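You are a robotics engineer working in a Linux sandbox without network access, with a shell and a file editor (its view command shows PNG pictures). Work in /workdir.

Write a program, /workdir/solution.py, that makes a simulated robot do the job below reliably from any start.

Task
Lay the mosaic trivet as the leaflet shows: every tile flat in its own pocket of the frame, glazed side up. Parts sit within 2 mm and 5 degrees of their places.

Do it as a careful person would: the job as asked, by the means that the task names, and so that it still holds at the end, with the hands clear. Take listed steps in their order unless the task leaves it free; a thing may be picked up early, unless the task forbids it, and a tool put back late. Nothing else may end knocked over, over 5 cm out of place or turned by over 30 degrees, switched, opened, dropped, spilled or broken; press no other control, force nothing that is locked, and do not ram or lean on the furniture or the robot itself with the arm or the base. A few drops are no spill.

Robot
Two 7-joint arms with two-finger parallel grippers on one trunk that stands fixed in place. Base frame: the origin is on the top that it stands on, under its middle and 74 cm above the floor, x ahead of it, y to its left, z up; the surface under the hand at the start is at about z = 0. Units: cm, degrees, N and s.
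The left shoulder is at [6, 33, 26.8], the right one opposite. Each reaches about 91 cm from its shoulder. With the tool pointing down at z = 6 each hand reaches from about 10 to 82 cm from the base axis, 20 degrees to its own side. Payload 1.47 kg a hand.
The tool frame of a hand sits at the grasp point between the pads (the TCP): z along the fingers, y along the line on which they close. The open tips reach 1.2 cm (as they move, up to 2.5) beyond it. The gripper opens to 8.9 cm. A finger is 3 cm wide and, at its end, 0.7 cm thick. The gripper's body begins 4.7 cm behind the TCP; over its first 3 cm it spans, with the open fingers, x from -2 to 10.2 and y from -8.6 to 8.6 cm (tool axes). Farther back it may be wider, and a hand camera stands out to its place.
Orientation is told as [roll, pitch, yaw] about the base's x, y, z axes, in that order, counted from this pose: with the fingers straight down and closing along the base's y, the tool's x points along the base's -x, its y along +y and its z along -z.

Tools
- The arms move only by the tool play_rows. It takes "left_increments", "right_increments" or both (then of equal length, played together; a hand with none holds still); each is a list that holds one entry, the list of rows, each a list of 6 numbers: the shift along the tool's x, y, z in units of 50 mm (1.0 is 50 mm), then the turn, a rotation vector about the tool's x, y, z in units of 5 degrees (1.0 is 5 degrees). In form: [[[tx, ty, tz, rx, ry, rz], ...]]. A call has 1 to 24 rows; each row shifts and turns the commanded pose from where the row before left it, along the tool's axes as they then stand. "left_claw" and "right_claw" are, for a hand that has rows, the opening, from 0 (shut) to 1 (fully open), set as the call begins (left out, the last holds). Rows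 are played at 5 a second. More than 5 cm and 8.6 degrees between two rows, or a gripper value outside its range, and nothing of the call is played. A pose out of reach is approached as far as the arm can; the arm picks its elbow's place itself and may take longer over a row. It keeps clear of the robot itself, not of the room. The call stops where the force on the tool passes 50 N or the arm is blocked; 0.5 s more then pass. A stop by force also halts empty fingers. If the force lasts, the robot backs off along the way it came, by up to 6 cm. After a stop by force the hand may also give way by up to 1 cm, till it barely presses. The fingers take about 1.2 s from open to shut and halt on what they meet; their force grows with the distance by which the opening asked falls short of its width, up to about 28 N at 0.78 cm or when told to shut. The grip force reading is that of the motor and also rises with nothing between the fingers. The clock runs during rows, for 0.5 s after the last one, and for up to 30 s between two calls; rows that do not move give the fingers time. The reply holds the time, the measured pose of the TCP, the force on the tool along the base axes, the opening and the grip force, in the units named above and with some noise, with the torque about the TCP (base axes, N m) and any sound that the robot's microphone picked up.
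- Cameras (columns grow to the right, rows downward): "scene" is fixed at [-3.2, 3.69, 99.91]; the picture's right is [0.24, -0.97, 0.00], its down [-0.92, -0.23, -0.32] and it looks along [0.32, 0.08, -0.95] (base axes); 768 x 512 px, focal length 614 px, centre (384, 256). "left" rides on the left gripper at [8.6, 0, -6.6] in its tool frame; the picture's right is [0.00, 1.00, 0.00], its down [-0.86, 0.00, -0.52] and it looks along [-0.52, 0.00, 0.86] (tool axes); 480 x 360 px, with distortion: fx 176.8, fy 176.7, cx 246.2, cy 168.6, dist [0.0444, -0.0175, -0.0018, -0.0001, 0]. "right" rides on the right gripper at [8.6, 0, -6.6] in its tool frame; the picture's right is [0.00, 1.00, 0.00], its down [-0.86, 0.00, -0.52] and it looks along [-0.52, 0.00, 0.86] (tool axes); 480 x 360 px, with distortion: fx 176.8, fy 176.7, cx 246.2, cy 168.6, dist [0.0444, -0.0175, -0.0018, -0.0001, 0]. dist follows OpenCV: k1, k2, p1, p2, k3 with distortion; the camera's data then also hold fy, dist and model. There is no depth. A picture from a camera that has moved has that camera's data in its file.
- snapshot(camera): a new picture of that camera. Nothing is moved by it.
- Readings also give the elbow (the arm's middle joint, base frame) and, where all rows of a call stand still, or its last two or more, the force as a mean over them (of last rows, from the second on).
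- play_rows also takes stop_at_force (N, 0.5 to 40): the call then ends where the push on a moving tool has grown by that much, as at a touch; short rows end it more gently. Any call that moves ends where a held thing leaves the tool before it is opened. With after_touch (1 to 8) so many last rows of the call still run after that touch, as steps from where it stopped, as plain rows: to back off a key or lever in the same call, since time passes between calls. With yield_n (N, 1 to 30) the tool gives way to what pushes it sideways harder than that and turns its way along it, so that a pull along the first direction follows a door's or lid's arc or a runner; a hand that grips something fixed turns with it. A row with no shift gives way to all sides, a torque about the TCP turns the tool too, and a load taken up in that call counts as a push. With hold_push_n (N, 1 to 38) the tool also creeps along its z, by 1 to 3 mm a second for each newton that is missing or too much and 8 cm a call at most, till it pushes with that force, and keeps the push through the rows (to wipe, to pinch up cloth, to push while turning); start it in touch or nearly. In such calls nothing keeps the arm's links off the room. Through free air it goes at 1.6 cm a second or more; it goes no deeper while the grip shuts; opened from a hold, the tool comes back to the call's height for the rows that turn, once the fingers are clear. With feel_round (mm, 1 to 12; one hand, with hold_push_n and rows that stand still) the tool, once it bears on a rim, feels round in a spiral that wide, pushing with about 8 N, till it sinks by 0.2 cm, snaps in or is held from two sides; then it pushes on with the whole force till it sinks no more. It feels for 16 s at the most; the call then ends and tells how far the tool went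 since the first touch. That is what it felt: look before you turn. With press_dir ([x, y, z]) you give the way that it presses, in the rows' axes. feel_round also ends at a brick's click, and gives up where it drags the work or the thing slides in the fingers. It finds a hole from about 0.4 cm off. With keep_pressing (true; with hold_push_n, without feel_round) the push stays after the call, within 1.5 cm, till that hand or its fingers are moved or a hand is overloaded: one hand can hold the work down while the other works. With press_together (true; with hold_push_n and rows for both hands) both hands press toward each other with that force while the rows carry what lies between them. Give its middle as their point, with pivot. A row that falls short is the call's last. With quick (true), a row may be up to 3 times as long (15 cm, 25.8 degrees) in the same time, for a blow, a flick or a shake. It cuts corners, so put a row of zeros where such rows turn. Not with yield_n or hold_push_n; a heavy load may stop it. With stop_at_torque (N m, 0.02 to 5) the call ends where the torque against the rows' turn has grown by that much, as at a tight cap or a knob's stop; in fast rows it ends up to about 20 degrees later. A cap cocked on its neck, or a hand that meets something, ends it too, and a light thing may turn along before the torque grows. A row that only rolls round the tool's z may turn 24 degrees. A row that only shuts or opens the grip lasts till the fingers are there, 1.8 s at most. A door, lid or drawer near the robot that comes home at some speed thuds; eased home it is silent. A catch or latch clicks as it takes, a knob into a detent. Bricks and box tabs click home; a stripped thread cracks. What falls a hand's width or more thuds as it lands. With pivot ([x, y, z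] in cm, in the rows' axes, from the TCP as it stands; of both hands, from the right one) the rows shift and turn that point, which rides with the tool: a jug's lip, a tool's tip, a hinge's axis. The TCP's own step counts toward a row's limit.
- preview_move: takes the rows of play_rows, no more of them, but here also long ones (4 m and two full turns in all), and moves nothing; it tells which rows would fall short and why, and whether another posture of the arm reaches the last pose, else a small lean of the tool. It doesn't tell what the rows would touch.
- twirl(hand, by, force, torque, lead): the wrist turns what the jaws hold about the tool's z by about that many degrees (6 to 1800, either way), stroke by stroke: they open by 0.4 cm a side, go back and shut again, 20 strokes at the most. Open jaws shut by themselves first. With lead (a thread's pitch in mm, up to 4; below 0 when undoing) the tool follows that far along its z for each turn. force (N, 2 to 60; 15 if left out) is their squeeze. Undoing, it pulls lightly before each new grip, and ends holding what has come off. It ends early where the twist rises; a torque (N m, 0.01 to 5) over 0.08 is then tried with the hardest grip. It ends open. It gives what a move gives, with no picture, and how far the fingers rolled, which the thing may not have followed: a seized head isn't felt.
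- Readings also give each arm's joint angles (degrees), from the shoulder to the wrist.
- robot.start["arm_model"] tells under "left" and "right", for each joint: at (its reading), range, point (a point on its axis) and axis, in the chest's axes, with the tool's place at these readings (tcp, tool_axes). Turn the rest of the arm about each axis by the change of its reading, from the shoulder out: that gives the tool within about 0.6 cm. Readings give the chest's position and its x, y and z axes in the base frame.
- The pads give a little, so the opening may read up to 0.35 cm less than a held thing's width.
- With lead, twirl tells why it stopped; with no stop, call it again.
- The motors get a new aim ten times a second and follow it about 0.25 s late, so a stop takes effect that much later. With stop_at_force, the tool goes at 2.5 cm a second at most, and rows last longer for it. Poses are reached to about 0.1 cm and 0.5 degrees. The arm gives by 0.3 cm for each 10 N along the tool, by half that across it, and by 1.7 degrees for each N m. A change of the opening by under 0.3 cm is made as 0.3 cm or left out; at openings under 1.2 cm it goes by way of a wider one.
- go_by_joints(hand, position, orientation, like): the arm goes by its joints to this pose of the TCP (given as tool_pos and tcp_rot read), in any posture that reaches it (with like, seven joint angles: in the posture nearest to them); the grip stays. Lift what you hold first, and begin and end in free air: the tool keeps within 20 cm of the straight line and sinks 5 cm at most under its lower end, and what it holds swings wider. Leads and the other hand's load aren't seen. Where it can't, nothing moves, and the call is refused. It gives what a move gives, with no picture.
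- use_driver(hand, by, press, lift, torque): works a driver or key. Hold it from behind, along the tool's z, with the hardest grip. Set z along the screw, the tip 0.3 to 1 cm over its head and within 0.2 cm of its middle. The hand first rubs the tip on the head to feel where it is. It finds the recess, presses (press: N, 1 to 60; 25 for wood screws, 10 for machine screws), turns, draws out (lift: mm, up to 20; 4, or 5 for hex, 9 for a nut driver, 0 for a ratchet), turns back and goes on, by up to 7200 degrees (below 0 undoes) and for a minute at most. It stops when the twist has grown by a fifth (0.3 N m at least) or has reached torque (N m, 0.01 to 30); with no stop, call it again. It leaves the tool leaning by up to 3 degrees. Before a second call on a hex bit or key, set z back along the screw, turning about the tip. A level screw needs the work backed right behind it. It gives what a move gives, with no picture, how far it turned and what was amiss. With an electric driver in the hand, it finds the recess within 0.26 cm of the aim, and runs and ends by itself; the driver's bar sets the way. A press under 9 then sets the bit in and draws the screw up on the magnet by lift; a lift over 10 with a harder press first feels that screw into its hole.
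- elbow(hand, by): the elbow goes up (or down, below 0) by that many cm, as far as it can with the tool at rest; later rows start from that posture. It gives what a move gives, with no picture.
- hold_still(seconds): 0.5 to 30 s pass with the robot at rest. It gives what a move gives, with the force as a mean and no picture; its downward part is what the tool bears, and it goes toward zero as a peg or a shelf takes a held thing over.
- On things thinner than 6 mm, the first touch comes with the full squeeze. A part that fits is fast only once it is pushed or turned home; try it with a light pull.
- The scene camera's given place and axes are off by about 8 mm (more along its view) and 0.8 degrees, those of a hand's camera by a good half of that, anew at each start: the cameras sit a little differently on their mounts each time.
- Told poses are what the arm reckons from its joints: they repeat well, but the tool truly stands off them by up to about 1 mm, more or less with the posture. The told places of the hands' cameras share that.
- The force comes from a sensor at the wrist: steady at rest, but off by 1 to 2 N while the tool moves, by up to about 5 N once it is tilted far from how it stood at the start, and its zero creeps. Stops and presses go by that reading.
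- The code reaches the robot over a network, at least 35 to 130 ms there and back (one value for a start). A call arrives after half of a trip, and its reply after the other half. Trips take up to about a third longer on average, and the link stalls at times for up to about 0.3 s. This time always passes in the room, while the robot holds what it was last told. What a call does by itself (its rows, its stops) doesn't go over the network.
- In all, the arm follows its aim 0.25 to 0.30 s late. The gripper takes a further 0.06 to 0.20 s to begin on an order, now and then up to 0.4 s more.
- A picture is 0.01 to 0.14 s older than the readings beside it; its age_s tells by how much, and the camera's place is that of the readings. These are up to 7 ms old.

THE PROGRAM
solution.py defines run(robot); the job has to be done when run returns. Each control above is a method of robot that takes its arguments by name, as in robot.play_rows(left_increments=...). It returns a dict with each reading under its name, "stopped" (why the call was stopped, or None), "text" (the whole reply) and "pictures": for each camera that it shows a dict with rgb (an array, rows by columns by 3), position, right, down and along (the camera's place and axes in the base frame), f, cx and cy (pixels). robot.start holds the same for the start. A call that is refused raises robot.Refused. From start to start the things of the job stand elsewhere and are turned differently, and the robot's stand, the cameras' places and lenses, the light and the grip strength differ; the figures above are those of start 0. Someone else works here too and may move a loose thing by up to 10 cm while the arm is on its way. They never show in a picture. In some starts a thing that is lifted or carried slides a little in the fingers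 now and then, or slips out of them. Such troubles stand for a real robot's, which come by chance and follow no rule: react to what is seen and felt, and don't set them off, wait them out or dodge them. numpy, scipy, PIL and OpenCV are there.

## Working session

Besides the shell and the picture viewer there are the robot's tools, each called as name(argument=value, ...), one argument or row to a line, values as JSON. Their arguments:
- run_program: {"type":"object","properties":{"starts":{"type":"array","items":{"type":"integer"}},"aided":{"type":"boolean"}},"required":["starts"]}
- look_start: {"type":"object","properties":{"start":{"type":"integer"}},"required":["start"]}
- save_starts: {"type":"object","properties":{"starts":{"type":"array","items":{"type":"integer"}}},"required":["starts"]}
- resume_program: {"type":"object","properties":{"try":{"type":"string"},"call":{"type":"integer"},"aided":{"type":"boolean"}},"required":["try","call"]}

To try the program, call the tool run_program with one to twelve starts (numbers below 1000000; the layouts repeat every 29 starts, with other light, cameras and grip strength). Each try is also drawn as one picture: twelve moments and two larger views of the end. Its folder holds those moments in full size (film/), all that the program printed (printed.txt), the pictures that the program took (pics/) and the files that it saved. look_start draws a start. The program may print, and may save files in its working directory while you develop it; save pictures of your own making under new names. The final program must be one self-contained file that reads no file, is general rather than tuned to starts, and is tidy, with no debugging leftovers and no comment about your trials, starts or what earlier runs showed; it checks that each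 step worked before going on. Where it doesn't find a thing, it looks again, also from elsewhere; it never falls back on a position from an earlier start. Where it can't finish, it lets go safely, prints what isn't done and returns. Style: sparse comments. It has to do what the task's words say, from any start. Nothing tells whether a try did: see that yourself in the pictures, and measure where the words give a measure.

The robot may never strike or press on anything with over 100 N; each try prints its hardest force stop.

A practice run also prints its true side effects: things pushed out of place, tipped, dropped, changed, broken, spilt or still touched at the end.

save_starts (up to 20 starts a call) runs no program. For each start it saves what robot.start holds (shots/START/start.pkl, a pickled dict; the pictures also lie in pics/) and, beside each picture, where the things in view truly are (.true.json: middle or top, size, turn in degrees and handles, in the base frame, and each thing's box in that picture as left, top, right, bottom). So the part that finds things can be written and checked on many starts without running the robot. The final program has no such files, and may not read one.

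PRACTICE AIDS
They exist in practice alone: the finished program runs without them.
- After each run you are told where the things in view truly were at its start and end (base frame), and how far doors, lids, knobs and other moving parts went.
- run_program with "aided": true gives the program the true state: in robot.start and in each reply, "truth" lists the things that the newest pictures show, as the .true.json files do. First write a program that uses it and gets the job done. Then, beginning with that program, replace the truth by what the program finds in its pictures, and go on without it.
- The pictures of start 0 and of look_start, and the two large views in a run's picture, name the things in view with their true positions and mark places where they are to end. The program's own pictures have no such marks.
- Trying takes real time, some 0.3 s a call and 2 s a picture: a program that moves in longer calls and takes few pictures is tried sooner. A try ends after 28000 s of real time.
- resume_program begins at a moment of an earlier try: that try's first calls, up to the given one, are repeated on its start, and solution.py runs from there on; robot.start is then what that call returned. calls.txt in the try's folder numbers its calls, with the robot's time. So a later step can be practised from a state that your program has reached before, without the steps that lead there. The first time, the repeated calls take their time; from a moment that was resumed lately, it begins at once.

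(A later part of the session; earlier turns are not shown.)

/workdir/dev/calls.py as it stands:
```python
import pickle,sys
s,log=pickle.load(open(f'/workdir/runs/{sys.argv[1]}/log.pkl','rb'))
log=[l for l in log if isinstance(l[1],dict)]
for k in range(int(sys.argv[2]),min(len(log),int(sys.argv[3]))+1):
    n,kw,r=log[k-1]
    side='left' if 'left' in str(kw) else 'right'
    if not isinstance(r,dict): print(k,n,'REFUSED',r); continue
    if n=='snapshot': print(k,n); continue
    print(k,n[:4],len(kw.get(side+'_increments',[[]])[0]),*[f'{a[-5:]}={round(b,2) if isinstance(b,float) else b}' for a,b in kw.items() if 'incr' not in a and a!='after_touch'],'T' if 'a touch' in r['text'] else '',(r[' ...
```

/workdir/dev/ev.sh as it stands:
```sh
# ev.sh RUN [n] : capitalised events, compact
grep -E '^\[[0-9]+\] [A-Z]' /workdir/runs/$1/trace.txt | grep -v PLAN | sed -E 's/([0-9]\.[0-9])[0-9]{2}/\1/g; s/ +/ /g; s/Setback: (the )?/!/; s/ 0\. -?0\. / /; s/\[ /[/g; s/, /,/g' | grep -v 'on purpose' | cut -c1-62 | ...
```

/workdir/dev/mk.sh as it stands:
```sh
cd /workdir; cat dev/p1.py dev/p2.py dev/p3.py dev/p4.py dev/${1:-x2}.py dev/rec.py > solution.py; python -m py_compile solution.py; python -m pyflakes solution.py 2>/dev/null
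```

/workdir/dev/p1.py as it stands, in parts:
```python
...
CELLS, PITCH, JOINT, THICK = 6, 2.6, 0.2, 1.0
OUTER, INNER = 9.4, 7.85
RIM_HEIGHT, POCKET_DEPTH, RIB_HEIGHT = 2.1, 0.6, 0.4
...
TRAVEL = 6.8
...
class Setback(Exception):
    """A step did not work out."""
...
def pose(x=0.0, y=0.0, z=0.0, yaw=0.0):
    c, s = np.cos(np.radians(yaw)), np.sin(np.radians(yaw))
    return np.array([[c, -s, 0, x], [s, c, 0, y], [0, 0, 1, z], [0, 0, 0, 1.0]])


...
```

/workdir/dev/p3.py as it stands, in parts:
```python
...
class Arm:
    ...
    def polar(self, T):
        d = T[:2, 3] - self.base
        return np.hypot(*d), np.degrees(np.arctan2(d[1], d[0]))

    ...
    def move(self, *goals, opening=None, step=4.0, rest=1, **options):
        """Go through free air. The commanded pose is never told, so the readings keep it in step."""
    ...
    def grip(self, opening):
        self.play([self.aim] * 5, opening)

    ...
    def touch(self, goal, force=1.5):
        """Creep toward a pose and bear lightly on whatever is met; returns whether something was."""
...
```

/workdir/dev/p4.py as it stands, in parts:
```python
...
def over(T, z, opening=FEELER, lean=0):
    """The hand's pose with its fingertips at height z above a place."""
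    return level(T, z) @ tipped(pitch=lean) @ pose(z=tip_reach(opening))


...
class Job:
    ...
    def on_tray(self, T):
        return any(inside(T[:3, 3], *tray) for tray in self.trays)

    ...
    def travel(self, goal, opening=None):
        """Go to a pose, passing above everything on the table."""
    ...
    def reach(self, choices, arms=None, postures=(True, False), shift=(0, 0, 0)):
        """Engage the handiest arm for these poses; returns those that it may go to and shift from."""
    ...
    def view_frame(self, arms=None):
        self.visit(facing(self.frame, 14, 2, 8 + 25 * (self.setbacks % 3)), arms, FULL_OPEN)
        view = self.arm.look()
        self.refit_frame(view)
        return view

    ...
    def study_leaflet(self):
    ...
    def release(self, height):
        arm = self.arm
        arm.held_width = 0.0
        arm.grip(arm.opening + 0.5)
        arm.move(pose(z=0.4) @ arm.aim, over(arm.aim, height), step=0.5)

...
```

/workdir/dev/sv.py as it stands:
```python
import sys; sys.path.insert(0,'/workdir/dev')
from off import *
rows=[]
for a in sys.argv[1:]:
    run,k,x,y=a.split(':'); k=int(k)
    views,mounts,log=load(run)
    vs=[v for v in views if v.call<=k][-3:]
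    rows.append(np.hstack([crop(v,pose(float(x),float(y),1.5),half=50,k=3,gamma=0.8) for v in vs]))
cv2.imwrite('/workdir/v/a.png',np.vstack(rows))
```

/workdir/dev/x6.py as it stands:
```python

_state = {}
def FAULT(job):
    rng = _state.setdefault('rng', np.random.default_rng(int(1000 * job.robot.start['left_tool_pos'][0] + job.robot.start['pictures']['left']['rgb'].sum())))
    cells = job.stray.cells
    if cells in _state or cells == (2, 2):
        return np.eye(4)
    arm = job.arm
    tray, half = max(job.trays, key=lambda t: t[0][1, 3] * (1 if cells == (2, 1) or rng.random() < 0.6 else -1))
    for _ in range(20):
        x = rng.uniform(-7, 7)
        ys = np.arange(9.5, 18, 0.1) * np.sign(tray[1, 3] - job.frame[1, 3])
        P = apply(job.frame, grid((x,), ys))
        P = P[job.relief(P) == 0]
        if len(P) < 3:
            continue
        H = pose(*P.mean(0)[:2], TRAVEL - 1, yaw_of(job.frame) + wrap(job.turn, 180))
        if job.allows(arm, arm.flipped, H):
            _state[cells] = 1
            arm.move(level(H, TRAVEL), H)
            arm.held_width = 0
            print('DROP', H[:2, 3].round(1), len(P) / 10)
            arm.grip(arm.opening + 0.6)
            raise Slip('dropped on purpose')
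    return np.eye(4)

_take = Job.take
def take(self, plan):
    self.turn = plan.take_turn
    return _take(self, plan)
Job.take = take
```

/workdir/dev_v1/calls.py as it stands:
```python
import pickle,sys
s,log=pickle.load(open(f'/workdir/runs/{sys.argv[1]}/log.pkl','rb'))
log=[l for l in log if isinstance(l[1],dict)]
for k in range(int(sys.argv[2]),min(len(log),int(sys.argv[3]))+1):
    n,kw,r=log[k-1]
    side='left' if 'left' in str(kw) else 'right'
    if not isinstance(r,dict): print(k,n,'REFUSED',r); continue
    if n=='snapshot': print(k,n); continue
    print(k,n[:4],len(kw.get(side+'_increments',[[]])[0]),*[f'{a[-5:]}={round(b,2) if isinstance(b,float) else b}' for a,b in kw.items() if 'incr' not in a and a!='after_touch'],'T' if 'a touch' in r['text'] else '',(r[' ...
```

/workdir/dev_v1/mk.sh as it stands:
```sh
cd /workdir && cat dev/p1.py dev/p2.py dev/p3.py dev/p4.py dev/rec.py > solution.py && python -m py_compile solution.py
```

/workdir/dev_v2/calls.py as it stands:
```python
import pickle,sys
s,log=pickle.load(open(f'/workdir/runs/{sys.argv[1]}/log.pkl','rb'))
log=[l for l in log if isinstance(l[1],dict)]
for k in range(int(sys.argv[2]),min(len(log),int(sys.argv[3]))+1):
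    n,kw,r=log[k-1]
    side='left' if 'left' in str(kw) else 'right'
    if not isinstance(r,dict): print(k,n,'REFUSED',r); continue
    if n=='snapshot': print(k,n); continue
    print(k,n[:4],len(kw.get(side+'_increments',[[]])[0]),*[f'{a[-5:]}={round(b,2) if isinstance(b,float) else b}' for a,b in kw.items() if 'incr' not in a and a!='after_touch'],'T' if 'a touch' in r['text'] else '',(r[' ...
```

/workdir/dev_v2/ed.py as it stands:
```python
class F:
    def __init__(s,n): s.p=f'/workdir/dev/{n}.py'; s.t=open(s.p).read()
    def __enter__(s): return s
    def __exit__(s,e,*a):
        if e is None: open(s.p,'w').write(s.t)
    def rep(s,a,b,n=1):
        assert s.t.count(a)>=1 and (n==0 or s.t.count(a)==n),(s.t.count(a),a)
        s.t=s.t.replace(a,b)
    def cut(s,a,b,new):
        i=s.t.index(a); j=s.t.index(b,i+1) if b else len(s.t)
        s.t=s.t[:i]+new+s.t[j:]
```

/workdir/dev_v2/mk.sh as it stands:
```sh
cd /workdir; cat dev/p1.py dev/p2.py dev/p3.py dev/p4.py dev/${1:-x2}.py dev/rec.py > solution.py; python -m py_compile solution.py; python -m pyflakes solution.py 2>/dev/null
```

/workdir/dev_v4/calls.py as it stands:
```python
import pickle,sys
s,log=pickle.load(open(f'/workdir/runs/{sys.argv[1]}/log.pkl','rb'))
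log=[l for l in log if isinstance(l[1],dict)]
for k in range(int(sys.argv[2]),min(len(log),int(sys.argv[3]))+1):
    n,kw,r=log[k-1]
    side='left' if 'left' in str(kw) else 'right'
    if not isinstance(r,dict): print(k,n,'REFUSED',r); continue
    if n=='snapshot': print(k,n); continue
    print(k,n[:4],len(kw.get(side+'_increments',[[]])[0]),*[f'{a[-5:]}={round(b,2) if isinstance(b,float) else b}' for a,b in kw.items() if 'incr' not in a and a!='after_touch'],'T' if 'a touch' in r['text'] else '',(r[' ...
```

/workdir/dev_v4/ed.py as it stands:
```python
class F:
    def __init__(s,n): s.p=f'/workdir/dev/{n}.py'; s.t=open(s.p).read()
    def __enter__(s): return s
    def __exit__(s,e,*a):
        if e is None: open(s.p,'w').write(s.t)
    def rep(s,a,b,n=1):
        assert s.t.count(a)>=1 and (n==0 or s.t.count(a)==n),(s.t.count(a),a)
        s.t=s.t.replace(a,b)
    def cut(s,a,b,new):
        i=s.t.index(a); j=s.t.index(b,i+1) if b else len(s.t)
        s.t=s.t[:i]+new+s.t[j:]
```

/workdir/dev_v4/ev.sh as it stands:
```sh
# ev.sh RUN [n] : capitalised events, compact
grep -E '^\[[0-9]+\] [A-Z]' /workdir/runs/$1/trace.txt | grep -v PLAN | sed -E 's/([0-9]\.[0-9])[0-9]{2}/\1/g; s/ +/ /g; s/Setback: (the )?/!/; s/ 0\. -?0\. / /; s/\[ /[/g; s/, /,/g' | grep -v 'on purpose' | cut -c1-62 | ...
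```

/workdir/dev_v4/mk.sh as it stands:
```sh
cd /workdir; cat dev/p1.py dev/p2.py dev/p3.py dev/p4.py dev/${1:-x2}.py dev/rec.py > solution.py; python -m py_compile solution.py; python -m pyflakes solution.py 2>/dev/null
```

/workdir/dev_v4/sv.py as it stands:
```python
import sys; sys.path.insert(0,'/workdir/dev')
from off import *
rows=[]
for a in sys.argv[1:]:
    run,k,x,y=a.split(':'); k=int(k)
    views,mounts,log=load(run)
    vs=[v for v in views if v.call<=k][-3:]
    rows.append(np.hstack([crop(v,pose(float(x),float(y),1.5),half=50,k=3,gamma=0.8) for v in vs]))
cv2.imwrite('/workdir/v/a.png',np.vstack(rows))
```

View /workdir/v/a.png

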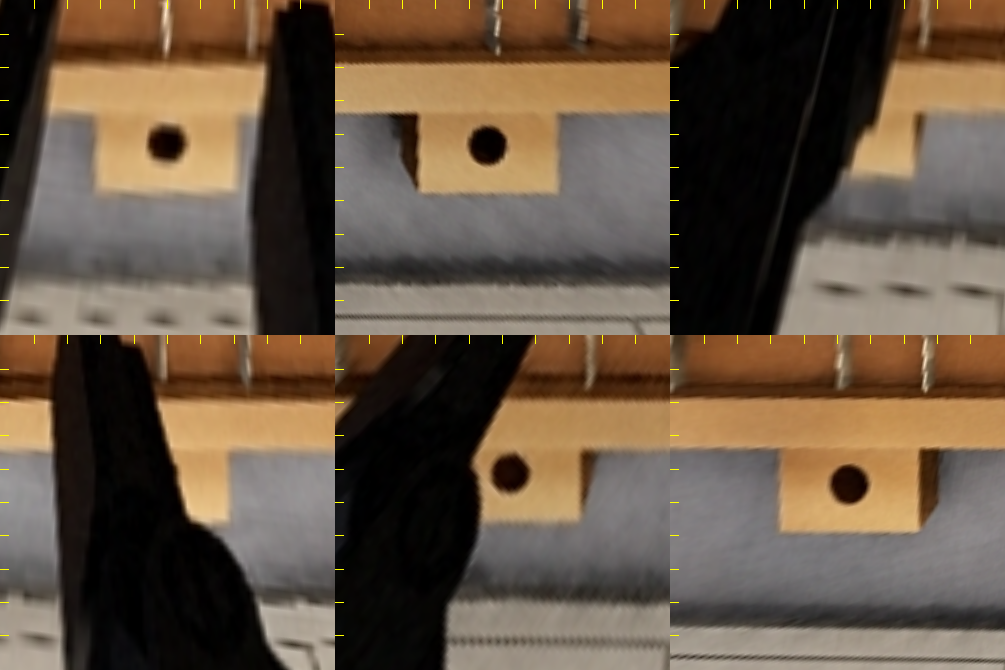

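```bash
cd /workdir/dev && python - <<'E'
from ed import F
with F('p1') as f:
    f.rep("OUTER, INNER = 9.4, 7.85","OUTER, INNER, HANDLE_WIDTH = 9.4, 7.85, 4.4")
with F('p4') as f:
    f.rep("""            middle = tile.pose[:3, 3]
            if not self.on_tray(tile.pose):
                tile.pose[2, 3] = THICK
""","""            middle, eye = tile.pose[:3, 3], view.camera[:3, 3]
            if not self.on_tray(tile.pose):
                tile.pose[:3, 3] = eye + (middle - eye) * (eye[2] - THICK) / (eye[2] - middle[2])
""")
    f.rep("""    def note_place(self, T):
""",'''    def draw_frame_clear(self):
        """If the frame has been left too near an arm's base, draw it away by its handle, no farther than needed."""
        def room(x):
            return min(arm.polar(pose(x) @ self.frame @ p.pose)[0] for arm, p in product(self.arms, self.pockets))

        if room(0) > 17:
            return
        self.view_frame()
        shift = pose(next(x for x in np.arange(0, 25, 0.1) if room(x) > 17.4))
        self.drag(shift)

    def drag(self, shift):
        hold = over(self.frame @ pose(OUTER + 1.9), 0.4, HANDLE_WIDTH)
        self.reach([hold], shift=shift[:3, 3])
        self.travel(pose(z=RIM_HEIGHT) @ hold, HANDLE_WIDTH + 1.2)
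        if self.arm.touch(hold, 3):
            raise Setback("the fingers do not get down beside the frame's handle")
        self.arm.grip(HANDLE_WIDTH - 0.6)
        print('DRAG', shift[0, 3], self.arm.opening)
        self.arm.move(shift @ hold, step=0.4, stop_at_force=12)
        self.release(TRAVEL)
        self.frame = shift @ self.frame
        self.view_frame()

    def note_place(self, T):
''')
    f.rep("""                self.study_leaflet()
""","""                self.study_leaflet()
            self.draw_frame_clear()
""")
E
cat > x7.py <<'E'

def FAULT(job):
    return np.eye(4)

class Done(Exception): pass
def take_stock(self):
    if self.frame[1, 3] < 12:
        self.drag(pose(-7.5))
    raise Done
Job.take_stock = take_stock
_r = run
def run(robot):
    with suppress(Done):
        _r(robot)
E
bash mk.sh x7
```

```text
(no output)
```

run_program(
  starts=[17,43],
  aided=true,
)

```text
start 17: the program ran to its end; ended at 115 s after 51 calls; force stops 0; side effects: none; picture: runs/027_start17/film.png
truly, at the start (base frame, cm): trivet frame middle [31.0, 20.0, 1.1], turned -90.0 degrees; large black tile middle [37.7, 53.7, 0.9], turned -4.0 degrees; large white tile middle [37.7, 1.7, 0.9], turned -86.0 degrees; large grey tile middle [22.3, 38.3, 0.9], turned -88.0 degrees; large black tile middle [27.0, -15.5, 0.9], turned 119.0 degrees; oblong white tile middle [37.7, 38.3, 0.9], turned -84.0 degrees; oblong black tile middle [20.9, -13.0, 0.9], turned 87.0 degrees; oblong white tile middle [29.0, 46.8, 0.9], turned 141.0 degrees; oblong black tile middle [28.7, -6.0, 0.9], turned -154.0 degrees; oblong white tile middle [22.3, 53.7, 0.9], turned -94.0 degrees; oblong grey tile middle [22.3, 1.7, 0.9], turned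 -7.0 degrees; small grey tile middle [35.7, 43.6, 0.9], turned 167.0 degrees; small grey tile middle [41.5, -5.1, 0.9], turned -59.0 degrees; small white tile middle [32.1, 56.7, 0.9], turned 175.0 degrees; small grey tile middle [30.0, 1.7, 0.9], turned -97.0 degrees; small black tile middle [30.0, 38.3, 0.9], turned -86.0 degrees
truly, at the end (base frame, cm): trivet frame middle [31.0, 20.0, 1.1], turned -90.0 degrees; large black tile middle [37.7, 53.7, 0.9], turned -4.0 degrees; large white tile middle [37.7, 1.7, 0.9], turned -86.0 degrees; large grey tile middle [22.3, 38.3, 0.9], turned -88.0 degrees; large black tile middle [27.0, -15.5, 0.9], turned 119.0 degrees; oblong white tile middle [37.7, 38.3, 0.9], turned -84.0 degrees; oblong black tile middle [20.9, -13.0, 0.9], turned 87.0 degrees; oblong white tile middle [29.0, 46.8, 0.9], turned 141.0 degrees; oblong black tile middle [28.7, -6.0, 0.9], turned -154.0 degrees; oblong grey tile middle [22.3, 1.7, 0.9], turned -7.0 degrees; small grey tile middle [35.7, 43.6, 0.9], turned 167.0 degrees; small grey tile middle [41.5, -5.1, 0.9], turned -59.0 degrees; small white tile middle [32.1, 56.7, 0.9], turned 175.0 degrees; small grey tile middle [30.0, 1.7, 0.9], turned -97.0 degrees; small black tile middle [30.0, 38.3, 0.9], turned -86.0 degrees; small grey tile middle [33.4, -13.4, 0.9], turned -104.0 degrees

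start 43: the program ran to its end; ended at 150 s after 63 calls; force stops 0; side effects: none; picture: runs/027_start43/film.png
truly, at the start (base frame, cm): trivet frame middle [31.0, 5.0, 1.1], turned -90.0 degrees; large black tile middle [37.7, 38.7, 0.9], turned -4.0 degrees; large white tile middle [38.6, -13.2, 0.9], turned -87.0 degrees; large grey tile middle [22.3, 23.3, 0.9], turned -88.0 degrees; large black tile middle [22.8, -28.1, 0.9], turned 5.0 degrees; oblong white tile middle [37.7, 23.3, 0.9], turned -84.0 degrees; oblong black tile middle [38.2, -28.5, 0.9], turned -98.0 degrees; oblong white tile middle [31.4, 28.3, 0.9], turned -169.0 degrees; oblong black tile middle [33.5, -22.3, 0.9], turned 19.0 degrees; oblong white tile middle [22.1, 40.8, 0.9], turned 62.0 degrees; oblong grey tile middle [23.2, -12.7, 0.9], turned -9.0 degrees; small grey tile middle [37.7, 31.0, 0.9], turned -83.0 degrees; small grey tile middle [40.4, -19.0, 0.9], turned 106.0 degrees; small white tile middle [30.0, 38.7, 0.9], turned -5.0 degrees; small grey tile middle [30.9, -12.9, 0.9], turned -98.0 degrees; small black tile middle [30.0, 23.3, 0.9], turned -86.0 degrees
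truly, at the end (base frame, cm): trivet frame middle [23.6, 5.1, 1.1], turned -90.0 degrees; large black tile middle [37.7, 38.7, 0.9], turned -4.0 degrees; large white tile middle [38.6, -13.2, 0.9], turned -87.0 degrees; large grey tile middle [22.3, 23.3, 0.9], turned -88.0 degrees; large black tile middle [22.8, -28.1, 0.9], turned 5.0 degrees; oblong white tile middle [37.7, 23.3, 0.9], turned -84.0 degrees; oblong black tile middle [38.2, -28.5, 0.9], turned -98.0 degrees; oblong white tile middle [31.4, 28.3, 0.9], turned -169.0 degrees; oblong black tile middle [33.5, -22.3, 0.9], turned 19.0 degrees; oblong white tile middle [22.1, 40.8, 0.9], turned 62.0 degrees; oblong grey tile middle [23.2, -12.7, 0.9], turned -9.0 degrees; small grey tile middle [37.7, 31.0, 0.9], turned -83.0 degrees; small grey tile middle [40.4, -19.0, 0.9], turned 106.0 degrees; small white tile middle [30.0, 38.7, 0.9], turned -5.0 degrees; small grey tile middle [30.9, -12.9, 0.9], turned -98.0 degrees; small black tile middle [30.0, 23.3, 0.9], turned -86.0 degrees
```

```bash
cd /workdir/dev && grep -A2 DRAG ../runs/027_start43/trace.txt; python calls.py 027_start43 52 60; python - <<'E'
from ed import F
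with F('p4') as f:
    f.cut("        if room(0) > 17:","        hold = over(self.frame @ pose(OUTER + 1.9)",'''        if room(0) < 17.3:
            self.view_frame()
            self.drag_frame(pose(next(x for x in np.arange(0.5, 30, 0.1) if room(x) > 17.8)))

    def drag_frame(self, shift):
''')
E
cat x6.py > x8.py; cat >> x8.py <<'E'

_study = Job.study_leaflet
def study(self):
    _study(self)
    if self.frame[1, 3] > 18 and self.frame[0, 3] > 27:
        self.drag_frame(pose(21.5 - self.frame[0, 3], -1))
        _state.update({(1, 1): 1, (2, 1): 1})
        raise Setback('moved on purpose')
Job.study_leaflet = study
E
bash mk.sh x8
```

```text
[55] DRAG -7.5 4.39
[60]   frame [22.098  5.132  2.152  0.023 -0.004 -0.231]
52 play 6 _claw=0.63   [40.74, 4.93, 6.78] [-0.2, -0.1, -0.5] [0.0, -0.3, 0.0] 5.62 0.1
53 play 5 force=5   [40.75, 5.1, 4.88] [-0.1, -0.1, -0.1] [0.1, -0.2, 0.2] 5.62 0.1
54 play 23 force=3   [40.82, 5.12, 2.67] [-0.1, -0.1, -0.1] [0.2, -0.5, -0.1] 5.62 0.1
55 play 5 _claw=0.43   [40.83, 5.05, 2.67] [-0.2, 0.0, 0.0] [0.6, 0.5, 0.0] 4.39 19.7
56 play 20 force=12   [33.37, 5.1, 2.62] [-0.2, -0.1, -0.1] [1.6, -0.6, 0.1] 4.39 20.3
57 play 5 _claw=0.55   [33.42, 5.13, 2.61] [-0.2, -0.1, -0.1] [0.1, -0.4, -0.1] 4.9 0.0
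58 play 15   [33.44, 5.08, 9.32] [-0.2, -0.1, 0.0] [0.4, -0.5, 0.0] 4.9 0.0
59 play 6 _claw=1.0   [24.01, 5.39, 13.98] [0.0, 0.2, 7.9] [0.0, -0.4, 0.1] 8.89 0.0
60 snapshot
```

run_program(
  starts=[17,43,48,44,45],
  aided=true,
)

```text
start 17: the program ran to its end; ended at 1253 s after 502 calls; force stops 0; side effects: none; picture: runs/028_start17/film.png
truly, at the start (base frame, cm): trivet frame middle [31.0, 20.0, 1.1], turned -90.0 degrees; large black tile middle [37.7, 53.7, 0.9], turned -4.0 degrees; large white tile middle [37.7, 1.7, 0.9], turned -86.0 degrees; large grey tile middle [22.3, 38.3, 0.9], turned -88.0 degrees; large black tile middle [27.0, -15.5, 0.9], turned 119.0 degrees; oblong white tile middle [37.7, 38.3, 0.9], turned -84.0 degrees; oblong black tile middle [20.9, -13.0, 0.9], turned 87.0 degrees; oblong white tile middle [29.0, 46.8, 0.9], turned 141.0 degrees; oblong black tile middle [28.7, -6.0, 0.9], turned -154.0 degrees; oblong white tile middle [22.3, 53.7, 0.9], turned -94.0 degrees; oblong grey tile middle [22.3, 1.7, 0.9], turned -7.0 degrees; small grey tile middle [35.7, 43.6, 0.9], turned 167.0 degrees; small grey tile middle [41.5, -5.1, 0.9], turned -59.0 degrees; small white tile middle [32.1, 56.7, 0.9], turned 175.0 degrees; small grey tile middle [30.0, 1.7, 0.9], turned -97.0 degrees; small black tile middle [30.0, 38.3, 0.9], turned -86.0 degrees
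truly, at the end (base frame, cm): trivet frame middle [29.5, 19.1, 1.1], turned -89.0 degrees; large black tile middle [22.8, 13.8, 2.0], turned 1.0 degrees; large white tile middle [30.6, 13.9, 2.0], turned 1.0 degrees; large grey tile middle [25.3, 21.6, 2.0], turned -179.0 degrees; large black tile middle [33.1, 24.4, 2.0], turned -179.0 degrees; oblong white tile middle [27.9, 25.6, 2.0], turned 0.0 degrees; oblong black tile middle [34.5, 16.5, 2.0], turned 91.0 degrees; oblong white tile middle [22.8, 17.7, 2.0], turned -179.0 degrees; oblong black tile middle [29.3, 19.1, 2.0], turned -90.0 degrees; oblong white tile middle [33.1, 20.4, 2.0], turned -179.0 degrees; oblong grey tile middle [21.4, 24.2, 2.0], turned -89.0 degrees; small grey tile middle [31.9, 17.8, 2.0], turned -179.0 degrees; small grey tile middle [26.7, 17.7, 2.0], turned 1.0 degrees; small white tile middle [29.3, 23.0, 2.0], turned 91.0 degrees; small grey tile middle [26.7, 12.5, 2.0], turned -89.0 degrees; small black tile middle [26.7, 15.2, 2.0], turned -89.0 degrees
[499] The mosaic is laid.

start 43: the program ran to its end; ended at 1618 s after 581 calls; force stops 0; side effects: none; picture: runs/028_start43/film.png
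truly, at the start (base frame, cm): trivet frame middle [31.0, 5.0, 1.1], turned -90.0 degrees; large black tile middle [37.7, 38.7, 0.9], turned -4.0 degrees; large white tile middle [38.6, -13.2, 0.9], turned -87.0 degrees; large grey tile middle [22.3, 23.3, 0.9], turned -88.0 degrees; large black tile middle [22.8, -28.1, 0.9], turned 5.0 degrees; oblong white tile middle [37.7, 23.3, 0.9], turned -84.0 degrees; oblong black tile middle [38.2, -28.5, 0.9], turned -98.0 degrees; oblong white tile middle [31.4, 28.3, 0.9], turned -169.0 degrees; oblong black tile middle [33.5, -22.3, 0.9], turned 19.0 degrees; oblong white tile middle [22.1, 40.8, 0.9], turned 62.0 degrees; oblong grey tile middle [23.2, -12.7, 0.9], turned -9.0 degrees; small grey tile middle [37.7, 31.0, 0.9], turned -83.0 degrees; small grey tile middle [40.4, -19.0, 0.9], turned 106.0 degrees; small white tile middle [30.0, 38.7, 0.9], turned -5.0 degrees; small grey tile middle [30.9, -12.9, 0.9], turned -98.0 degrees; small black tile middle [30.0, 23.3, 0.9], turned -86.0 degrees
truly, at the end (base frame, cm): trivet frame middle [31.0, 5.0, 1.1], turned -90.0 degrees; large black tile middle [37.7, 38.7, 0.9], turned -4.0 degrees; large white tile middle [36.8, -12.7, 0.9], turned -84.0 degrees; large grey tile middle [22.3, 23.3, 0.9], turned -88.0 degrees; large black tile middle [21.9, -28.6, 0.9], turned 9.0 degrees; oblong white tile middle [37.7, 23.3, 0.9], turned -84.0 degrees; oblong black tile middle [37.3, -28.1, 0.9], turned -94.0 degrees; oblong white tile middle [31.4, 28.3, 0.9], turned -169.0 degrees; oblong black tile middle [32.3, -22.1, 0.9], turned 23.0 degrees; oblong white tile middle [22.1, 40.8, 0.9], turned 62.0 degrees; oblong grey tile middle [21.4, -13.2, 0.9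], turned -5.0 degrees; small grey tile middle [28.1, -1.6, 2.0], turned 0.0 degrees; small grey tile middle [35.9, -1.5, 2.0], turned 90.0 degrees; small white tile middle [30.8, 8.9, 2.0], turned -90.0 degrees; small grey tile middle [28.2, 3.7, 2.0], turned -90.0 degrees; small black tile middle [25.6, 11.5, 2.0], turned -90.0 degrees
[579] Not done: the fingers get no hold of the tiles that are due. Tiles still to lay: large black, oblong white, sm

start 48: the program ran to its end; ended at 1497 s after 584 calls; force stops 0; side effects: none; picture: runs/028_start48/film.png
truly, at the start (base frame, cm): trivet frame middle [36.0, 15.0, 1.1], turned -90.0 degrees; large black tile middle [41.1, 49.8, 0.9], turned 157.0 degrees; large white tile middle [42.9, -2.2, 0.9], turned -86.0 degrees; large grey tile middle [27.3, 33.3, 0.9], turned -88.0 degrees; large black tile middle [27.3, -17.4, 0.9], turned 6.0 degrees; oblong white tile middle [42.7, 33.3, 0.9], turned -84.0 degrees; oblong black tile middle [44.9, -10.9, 0.9], turned 80.0 degrees; oblong white tile middle [31.2, 48.0, 0.9], turned 89.0 degrees; oblong black tile middle [35.1, -9.8, 0.9], turned -97.0 degrees; oblong white tile middle [27.3, 48.7, 0.9], turned -94.0 degrees; oblong grey tile middle [27.5, -2.0, 0.9], turned -8.0 degrees; small grey tile middle [42.7, 41.0, 0.9], turned -83.0 degrees; small grey tile middle [32.8, -15.3, 0.9], turned 102.0 degrees; small white tile middle [33.8, 37.8, 0.9], turned 57.0 degrees; small grey tile middle [35.2, -2.1, 0.9], turned -97.0 degrees; small black tile middle [35.0, 33.3, 0.9], turned -86.0 degrees
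truly, at the end (base frame, cm): trivet frame middle [36.2, 14.5, 1.1], turned -93.0 degrees; large black tile middle [40.2, 19.5, 2.0], turned 87.0 degrees; large white tile middle [37.0, 9.2, 2.0], turned -3.0 degrees; large grey tile middle [32.2, 17.3, 2.0], turned -93.0 degrees; large black tile middle [29.2, 9.7, 2.0], turned 87.0 degrees; oblong white tile middle [29.4, 13.6, 2.0], turned -3.0 degrees; oblong black tile middle [36.0, 14.6, 2.0], turned -93.0 degrees; oblong white tile middle [35.1, 21.1, 2.0], turned -3.0 degrees; oblong black tile middle [41.1, 11.7, 2.0], turned -92.0 degrees; oblong white tile middle [39.9, 15.6, 2.0], turned 177.0 degrees; oblong grey tile middle [28.5, 20.1, 2.0], turned -93.0 degrees; small grey tile middle [40.9, 7.7, 2.0], turned -2.0 degrees; small grey tile middle [38.5, 13.1, 2.0], turned 177.0 degrees; small white tile middle [28.3, 16.2, 2.0], turned -3.0 degrees; small grey tile middle [33.4, 13.3, 2.0], turned -93.0 degrees; small black tile middle [33.3, 10.7, 2.0], turned -3.0 degrees
[582] The mosaic is laid.

start 44: the program ran to its end; ended at 2679 s after 985 calls; force stops 0; side effects: none; picture: runs/028_start44/film.png
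truly, at the start (base frame, cm): trivet frame middle [31.0, 15.0, 1.1], turned -90.0 degrees; large black tile middle [37.7, 48.7, 0.9], turned -4.0 degrees; large white tile middle [37.9, -3.9, 0.9], turned -90.0 degrees; large grey tile middle [22.3, 33.3, 0.9], turned -88.0 degrees; large black tile middle [21.7, -19.7, 0.9], turned 146.0 degrees; oblong white tile middle [37.7, 33.3, 0.9], turned -84.0 degrees; oblong black tile middle [34.9, -16.1, 0.9], turned 17.0 degrees; oblong white tile middle [30.0, 41.0, 0.9], turned -3.0 degrees; oblong black tile middle [29.5, -10.9, 0.9], turned -101.0 degrees; oblong white tile middle [22.3, 48.7, 0.9], turned -94.0 degrees; oblong grey tile middle [22.5, -2.6, 0.9], turned -12.0 degrees; small grey tile middle [37.7, 41.0, 0.9], turned -83.0 degrees; small grey tile middle [28.9, -18.3, 0.9], turned -100.0 degrees; small white tile middle [30.0, 48.7, 0.9], turned -5.0 degrees; small grey tile middle [30.2, -3.2, 0.9], turned -101.0 degrees; small black tile middle [30.0, 33.3, 0.9], turned -86.0 degrees
truly, at the end (base frame, cm): trivet frame middle [31.9, 15.0, 1.1], turned -95.0 degrees; large black tile middle [24.7, 10.5, 2.0], turned -5.0 degrees; large white tile middle [32.5, 9.8, 2.0], turned -5.0 degrees; large grey tile middle [28.0, 18.0, 2.0], turned -6.0 degrees; large black tile middle [36.1, 19.9, 2.0], turned 175.0 degrees; oblong white tile middle [30.9, 21.6, 2.0], turned -5.0 degrees; oblong black tile middle [31.7, 15.0, 2.0], turned 85.0 degrees; oblong white tile middle [25.1, 14.3, 2.0], turned -5.0 degrees; oblong black tile middle [36.6, 12.0, 2.0], turned -95.0 degrees; oblong white tile middle [35.6, 16.0, 2.0], turned 175.0 degrees; oblong grey tile middle [24.4, 20.9, 2.0], turned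 -95.0 degrees; small grey tile middle [34.1, 13.6, 2.0], turned -95.0 degrees; small grey tile middle [29.0, 14.0, 2.0], turned 175.0 degrees; small white tile middle [24.0, 17.0, 2.0], turned -5.0 degrees; small grey tile middle [36.2, 8.1, 2.0], turned -95.0 degrees; small black tile middle [27.1, 22.0, 2.0], turned -95.0 degrees
[982] The mosaic is laid.

start 45: the program ran to its end; ended at 2917 s after 1010 calls; force stops 0; side effects: none; picture: runs/028_start45/film.png
truly, at the start (base frame, cm): trivet frame middle [36.0, 15.0, 1.1], turned -90.0 degrees; large black tile middle [40.2, 50.8, 0.9], turned -89.0 degrees; large white tile middle [43.5, -4.0, 0.9], turned -88.0 degrees; large grey tile middle [27.3, 33.3, 0.9], turned -88.0 degrees; large black tile middle [29.0, -17.2, 0.9], turned 60.0 degrees; oblong white tile middle [42.7, 33.3, 0.9], turned -84.0 degrees; oblong black tile middle [45.3, -20.6, 0.9], turned -116.0 degrees; oblong white tile middle [37.8, 41.1, 0.9], turned -72.0 degrees; oblong black tile middle [36.9, -13.9, 0.9], turned -37.0 degrees; oblong white tile middle [25.8, 48.5, 0.9], turned -103.0 degrees; oblong grey tile middle [28.1, -3.3, 0.9], turned -9.0 degrees; small grey tile middle [32.0, 42.4, 0.9], turned 98.0 degrees; small grey tile middle [43.1, -11.7, 0.9], turned -90.0 degrees; small white tile middle [32.6, 51.0, 0.9], turned -53.0 degrees; small grey tile middle [35.8, -3.7, 0.9], turned -99.0 degrees; small black tile middle [35.0, 33.3, 0.9], turned -86.0 degrees
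truly, at the end (base frame, cm): trivet frame middle [36.0, 15.0, 1.1], turned -90.0 degrees; large black tile middle [40.2, 50.8, 0.9], turned -89.0 degrees; large white tile middle [43.5, -4.0, 0.9], turned -88.0 degrees; large grey tile middle [27.3, 33.3, 0.9], turned -88.0 degrees; oblong white tile middle [42.7, 33.3, 0.9], turned -84.0 degrees; oblong black tile middle [45.3, -20.6, 0.9], turned -116.0 degrees; oblong white tile middle [37.8, 41.1, 0.9], turned -72.0 degrees; oblong black tile middle [36.9, -13.9, 0.9], turned -37.0 degrees; oblong white tile middle [25.8, 48.5, 0.9], turned -103.0 degrees; oblong grey tile middle [28.1, -3.3, 0.9], turned -9.0 degrees; small grey tile middle [33.2, 8.5, 2.0], turned 180.0 degrees; small grey tile middle [38.4, 13.7, 2.0], turned 0.0 degrees; small white tile middle [32.6, 51.0, 0.9], turned -53.0 degrees; small grey tile middle [24.9, 4.5, 1.2], turned 179.0 degrees; small black tile middle [33.2, 11.2, 2.0], turned 0.0 degrees; small grey tile middle [33.2, 13.7, 2.0], turned -180.0 degrees
[1008] Not done: a tile is missing (small, grey). Tiles still to lay: large black, oblong white, small white, oblong
```

```bash
cd /workdir; for r in 17 43 48 44 45; do echo $r; bash dev/ev.sh 028_start$r 400; done
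```

```text
17
[32] DRAG -8.034930921313 4.42;[49] DRAG 6.3999999999999 4.42;[225] SLIDE [41.4 -4.8 1.4 ] [-3. 0. 0.];[430] !left arm fell short;[469] SLIDE [27.1 -15.3 1.4 ] [1.1 0.9 0. ];[499] The mosaic is laid.;
43
[74] DROP [29.3 -5.7] 2.6;[85] STRAY (1,1) 3 [29.2 -5.7 1.0] 5 0.83;[240] SLIDE [29.2 -5.7 1. ] [-14.5 ];[255] !fingers get no hold of the tiles that are due;[269] SLIDE [29.2 -5.68 1. ] [-2.1 -2.0 0. ];[273] !stopped in row 7 (left hand): the force on the tool cha;[289] STRAY (1,1) 4 [29.1 -5.6 1.1] 8 0.61;[296] SLIDE [29.1 -5.7 1. ] [-1.6 -1.9 0. ];[301] !stopped in row 7 (left hand): the force on the tool cha;[317] STRAY (1,1) 4 [29.1 -5.6 1.1] 13 0.58;[317] RELOCATE [29.14 -5.8 1.9 ] -90 0 2.4 False;[323] !fingers did not close on the tile;[337] STRAY (1,1) 3 [29.1 -5.6 1.2] 14 0.56;[337] RELOCATE [29.1 -6.1 1. ] -89 0 2.4 False;[342] !fingers did not close on the tile;[354] SLIDE [29.3 -5.7 1. ] [-2.4 -1.7 0. ];[367] !fingers get no hold of the tiles that are due;[380] SLIDE [29.1 -5.7 1. ] [-16.5 ];[395] !fingers get no hold of the tiles that are due;[408] RELOCATE [29.2 -5.7 1.9 ] 2 0 2.4 False;[416] !fingers did not close on the tile;[430] STRAY (1,1) 3 [29.0 -5.6 1.1] 10 0.53;[430] RELOCATE [29.0 -5.44 1.9 ] -89 0 2.4 False;[435] !fingers did not close on the tile;[447] STRAY (1,1) 3 [28.1 -1.5 2.5] 4 0.44;[453] SLIDE [29.0 -5.45 1. ] [-16.49 -0.5 0. ];[469] !fingers get no hold of the tiles that are due;[484] SLIDE [29.2 -5.7 1. ] [-16.5 ];[499] !fingers get no hold of the tiles that are due;[512] RELOCATE [28.8 -5.7 1.9 ] 2 0 2.4 False;[517] !stopped in row 6 (left hand): the force on the tool cha;[530] STRAY (1,1) 3 [28.1 -1.5 2.6] 4 0.45;[536] SLIDE [29.16 -5.7 1. ] [-13.5 ];[550] !fingers get no hold of the tiles that are due;[564] SLIDE [29.1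 -5.75 1. ] [-13.5 ];[579] !fingers get no hold of the tiles that are due;[579] Not done: the fingers get no hold of the tiles that are ;
48
[70] DROP [40.5 4.7] 1.8;[82] STRAY (1,1) 3 [40.4 4.2 2.0] 56 0.88;[82] RELOCATE [40.4 4.4 1.9 ] 89 0 2.4 True;[102] STRAY (1,1) 3 [27.7 -10.1 1.3] 1 1.02;[132] !tile is no longer where it was;[302] DROP [40.3 26. ] 3.0;[315] STRAY (2,1) 3 [40.3 26.0 0.9] 5 0.5;[433] SLIDE [40.1 25.9 1. ] [7.8 -1.6 0. ];[444] !fingers get no hold of the tiles that are due;[456] RELOCATE [47.1 24.7 0.15 ] 0 0 2.4 False;[582] The mosaic is laid.;
44
[65] DROP [24.2 4.3] 2.6;[77] STRAY (1,1) 3 [24.1 4.4 0.9] 2 0.72;[184] SLIDE [23.9 4.3 1. ] [18.5 ];[197] !fingers get no hold of the tiles that are due;[207] SLIDE [23.9 4.2 1. ] [18.5 ];[227] !fingers get no hold of the tiles that are due;[238] SLIDE [38.6 -22.0 1.4 ] [-0.1 1.4 0. ];[269] SLIDE [32.6 -21.8 1.4 ] [1.0 1.0 0. ];[307] SLIDE [24.0 4.2 1. ] [18.5 ];[320] !fingers get no hold of the tiles that are due;[343] SLIDE [24.3 4.2 1. ] [15.4 -0.5 0. ];[355] !fingers get no hold of the tiles that are due;[365] SLIDE [23.9 4.4 1. ] [17.4 -0.6 0. ];[377] !fingers get no hold of the tiles that are due;[387] RELOCATE [24.0 4.2 1.9 ] 1 0 2.4 False;[389] !stopped in row 6 (left hand): the force on the tool cha;[403] STRAY (1,1) 3 [24.2 4.4 1.0] 5 0.51;[415] SLIDE [24.1 4.2 1. ] [18.5 ];[428] !fingers get no hold of the tiles that are due;[438] SLIDE [23.9 4.4 1. ] [15.99 -0.5 0. ];[453] !fingers get no hold of the tiles that are due;[463] SLIDE [24.0 4.2 1. ] [15. 0. 0.];[476] !fingers get no hold of the tiles that are due;[486] RELOCATE [27.8 4.5 1.9 ] 0 0 2.4 False;[490] !fingers did not close on the tile;[504] STRAY (1,1) 3 [27.9 4.4 0.9] 2 0.65;[509] SLIDE [27.7 4.3 1. ] [9.4 -0.3 0. ];[522] !fingers get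 no hold of the tiles that are due;[538] SLIDE [27.7 4.5 1. ] [11.4 -0.4 0. ];[540] !stopped in row 7 (right hand): the force on the tool ch;[553] SLIDE [27.8 4.28 1. ] [12.4 -0.4 0. ];[597] DROP [29. 26.1] 2.9;[618] STRAY (2,1) 4 [28.7 25.9 0.9] 5 0.75;[729] SLIDE [28.7 26.0 1. ] [0.8 1.8 0. ];[741] !fingers get no hold of the tiles that are due;[751] SLIDE [29.04 26.5 1. ] [13.9 -1.4 0. ];[763] !fingers get no hold of the tiles that are due;[773] SLIDE [38.9 25.82 1. ] [5.38 -1.1 0. ];[786] !fingers get no hold of the tiles that are due;[801] RELOCATE [44.0 24.81 0.15 ] 0 0 2.4 False;[885] RELOCATE [22.5 33.09 0.55 ] -90 0 5.0 False;[886] !left arm fell short;[907] STRAY (2,2) 3 [22.5 33.6 1.3] 2 0.64;[939] SLIDE [22.3 -19.5 1.4 ] [0.8 0.53 0. ];[982] The mosaic is laid.;
45
[4] !it found no way there; nothing moved;[79] DROP [30.6 4. ] 3.1;[91] STRAY (1,1) 3 [30.8 4.0 1.0] 3 0.75;[221] SLIDE [30.8 4.1 1. ] [-12. 0. 0.];[254] !a tile is missing (small,grey);[266] STRAY (1,1) 3 [25.6 3.9 1.42 ] 69 0.56;[266] RELOCATE [24.9 3.9 1.9 ] 179 0 2.4 True;[271] !fingers did not close on the tile;[272] !stopped in row 3 (left hand): the held thing left the t;[287] STRAY (1,1) 4 [27.3 4.4 1.68 ] 62 0.36;[313] !a tile is missing (small,grey);[325] STRAY (1,1) 3 [29.8 4.62 1.6] 70 0.39;[325] RELOCATE [29.6 3.2 1.1] -96 0 2.4 True;[330] !fingers did not close on the tile;[381] !left arm fell short;[468] !a tile is missing (small,grey);[482] STRAY (1,1) 4 [35.8 18.9 2.5] 2 0.48;[558] !a tile is missing (small,grey);[571] STRAY (1,1) 3 [42.5 34.6 1.5] 3 0.23;[613] !left arm fell short;[701] !a tile is missing (small,grey);[781] !a tile is missing (small,grey);[795] STRAY (1,1) 4 [26.7 4.3 1.4] 71 0.3;[834] !left arm fell short;[922] !a tile is missing (small,grey);[934] STRAY (1,1) 3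 [33.2 8.49 2.5] 2 0.47;[1008] !a tile is missing (small,grey);[1008] Not done: a tile is missing (small,grey). Tiles still t;
```

```bash
cd /workdir && python dev/calls.py 028_start43 241 248; python dev/calls.py 028_start43 381 388; python dev/calls.py 028_start44 185 191; python dev/calls.py 028_start44 554 560; python dev/calls.py 028_start45 222 229; python dev/sv.py 028_start43:289:29.1:-5.6 028_start44:403:24.2:4.4 028_start45:266:25:4
```

```text
241 play 24   [39.3, -55.56, 29.94] [0.2, -0.2, -34.0] [-0.2, -0.1, -0.2] 1.22 0.0
242 play 4   [32.81, -65.25, 29.84] [0.0, -0.1, -50.2] [0.0, 0.0, -0.5] 1.22 0.0
243 play 24 _claw=0.03   [29.4, -0.11, 8.65] [0.1, 0.1, -10.2] [0.5, 0.4, 0.2] 0.32 0.1
244 play 4 _claw=0.03   [29.05, -5.78, 6.74] [0.1, 0.2, -10.7] [0.3, -0.1, 0.3] 0.32 0.1
245 play 7 force=5   [29.17, -5.78, 4.13] [0.1, 0.2, -10.7] [0.5, 0.4, 0.4] 0.32 0.1
246 play 20 force=1.5 T  [29.17, -5.78, 3.79] [0.1, 0.2, -10.7] [0.3, 0.7, 3.1] 0.32 0.0
247 play 24 ush_n=5   [20.93, -5.71, 3.77] [0.3, 0.0, -10.3] [2.7, 0.6, 4.8] 0.32 0.2
248 play 16 ush_n=5   [14.57, -5.68, 2.87] [-0.1, 0.2, -10.7] [0.5, 0.2, 0.4] 0.32 0.0
381 play 24   [44.92, -48.76, 30.0] [0.2, 0.1, -21.8] [0.3, 0.6, -0.9] 8.89 0.0
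382 play 7   [32.89, -65.21, 29.9] [0.3, -0.1, -50.0] [0.2, 0.4, -0.5] 8.89 0.1
383 play 24 _claw=0.03   [29.32, -0.11, 8.54] [0.3, 0.2, -12.3] [0.1, 0.1, 0.8] 0.29 0.1
384 play 4 _claw=0.03   [29.02, -5.72, 6.69] [0.1, 0.3, -13.3] [0.7, 0.5, 0.9] 0.29 0.1
385 play 7 force=5   [29.09, -5.74, 4.04] [0.1, 0.3, -13.3] [0.7, 0.5, 1.1] 0.29 0.0
386 play 19 force=1.5 T  [29.1, -5.76, 3.77] [0.1, 0.2, -13.3] [0.0, 1.0, 3.5] 0.29 0.0
387 play 24 ush_n=5   [20.89, -5.84, 3.77] [0.2, -0.1, -12.4] [2.4, 0.7, 4.4] 0.29 0.0
388 play 21 ush_n=5   [12.77, -5.95, 2.48] [0.0, -0.2, -13.1] [3.7, 0.0, 5.8] 0.29 0.0
185 play 7 _claw=0.03   [23.95, 4.44, 6.77] [-0.1, 0.0, 1.0] [-0.1, -0.2, 0.1] 0.32 0.1
186 play 7 force=5   [23.93, 4.4, 4.07] [0.0, 0.0, 1.0] [-0.1, -0.5, 0.5] 0.32 0.0
187 play 20 force=1.5 T  [23.96, 4.39, 3.78] [0.0, 0.0, 1.0] [-0.5, 0.0, 3.1] 0.32 0.0
188 play 24 ush_n=5   [32.12, 4.35, 3.77] [0.5, 0.2, 2.9] [-2.9, -0.7, 4.6] 0.27 0.1
189 play 24 ush_n=5   [41.52, 4.34, 2.86] [0.3, 0.1, 1.5] [-0.1, -0.4, 0.3] 0.32 0.0
190 play 2 ush_n=5   [42.27, 4.3, 2.45] [0.3, 0.1, 1.5] [-0.8, -0.1, 2.3] 0.27 0.1
191 play 4   [42.3, 4.43, 6.75] [0.0, -0.3, 1.3] [-0.1, -0.4, 0.1] 0.32 0.0
554 play 20 _claw=0.03   [27.96, 4.26, 6.79] [0.4, -0.1, -14.3] [0.2, -1.2, -0.8] 0.19 0.0
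555 play 7 force=5   [27.94, 4.26, 4.05] [-0.4, -0.1, -14.3] [0.3, -1.1, -0.5] 0.19 0.0
556 play 20 force=1.5 T  [27.89, 4.22, 3.72] [-0.3, -0.1, -14.3] [-0.1, -1.1, 2.1] 0.19 0.1
557 play 24 ush_n=5   [36.05, 3.92, 3.42] [-0.3, 0.2, -13.7] [-2.4, -1.2, 5.4] 0.08 0.1
558 play 11 ush_n=5   [40.31, 3.76, 3.4] [-0.2, 0.4, -14.2] [-2.0, -0.7, 5.1] 0.0 5.2
559 play 4  stopped in row 3 (left hand): the held thing left the tool; the comman [40.28, 3.75, 5.51] [-0.1, -0.4, -14.6] [0.1, -1.2, -0.9] 0.19 0.1
560 play 15 _claw=1.0   [29.62, 43.56, 22.01] [0.2, 0.0, -30.0] [0.2, -1.3, -0.7] 8.88 0.1
222 play 24 _claw=0.03   [30.69, 10.95, 6.79] [0.2, -0.2, 101.4] [-0.4, -1.0, -0.1] 0.31 0.1
223 play 17 _claw=0.03   [30.81, 4.18, 6.85] [0.0, 0.3, -5.5] [-0.4, -1.1, -0.2] 0.31 0.0
224 play 7 force=5   [30.91, 4.09, 4.07] [0.1, 0.3, -5.4] [-0.2, -1.3, 0.1] 0.31 0.0
225 play 20 force=1.5 T  [30.92, 4.1, 3.78] [0.1, 0.3, -5.4] [-1.3, -0.7, 2.7] 0.31 0.1
226 play 24 ush_n=5   [22.62, 4.16, 3.3] [0.0, 0.0, -4.9] [-0.4, -1.4, 0.2] 0.29 0.1
227 play 10 ush_n=5   [18.85, 4.04, 2.46] [0.0, -0.1, -5.7] [3.5, -1.5, 5.8] 0.29 0.0
228 play 4   [18.75, 4.14, 6.65] [0.0, 0.0, -5.7] [-0.5, -1.3, 0.0] 0.31 0.1
229 play 24 _claw=1.0   [31.94, 20.65, 13.32] [0.3, 0.0, 152.2] [-0.2, -1.4, 0.1] 8.88 0.1
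```

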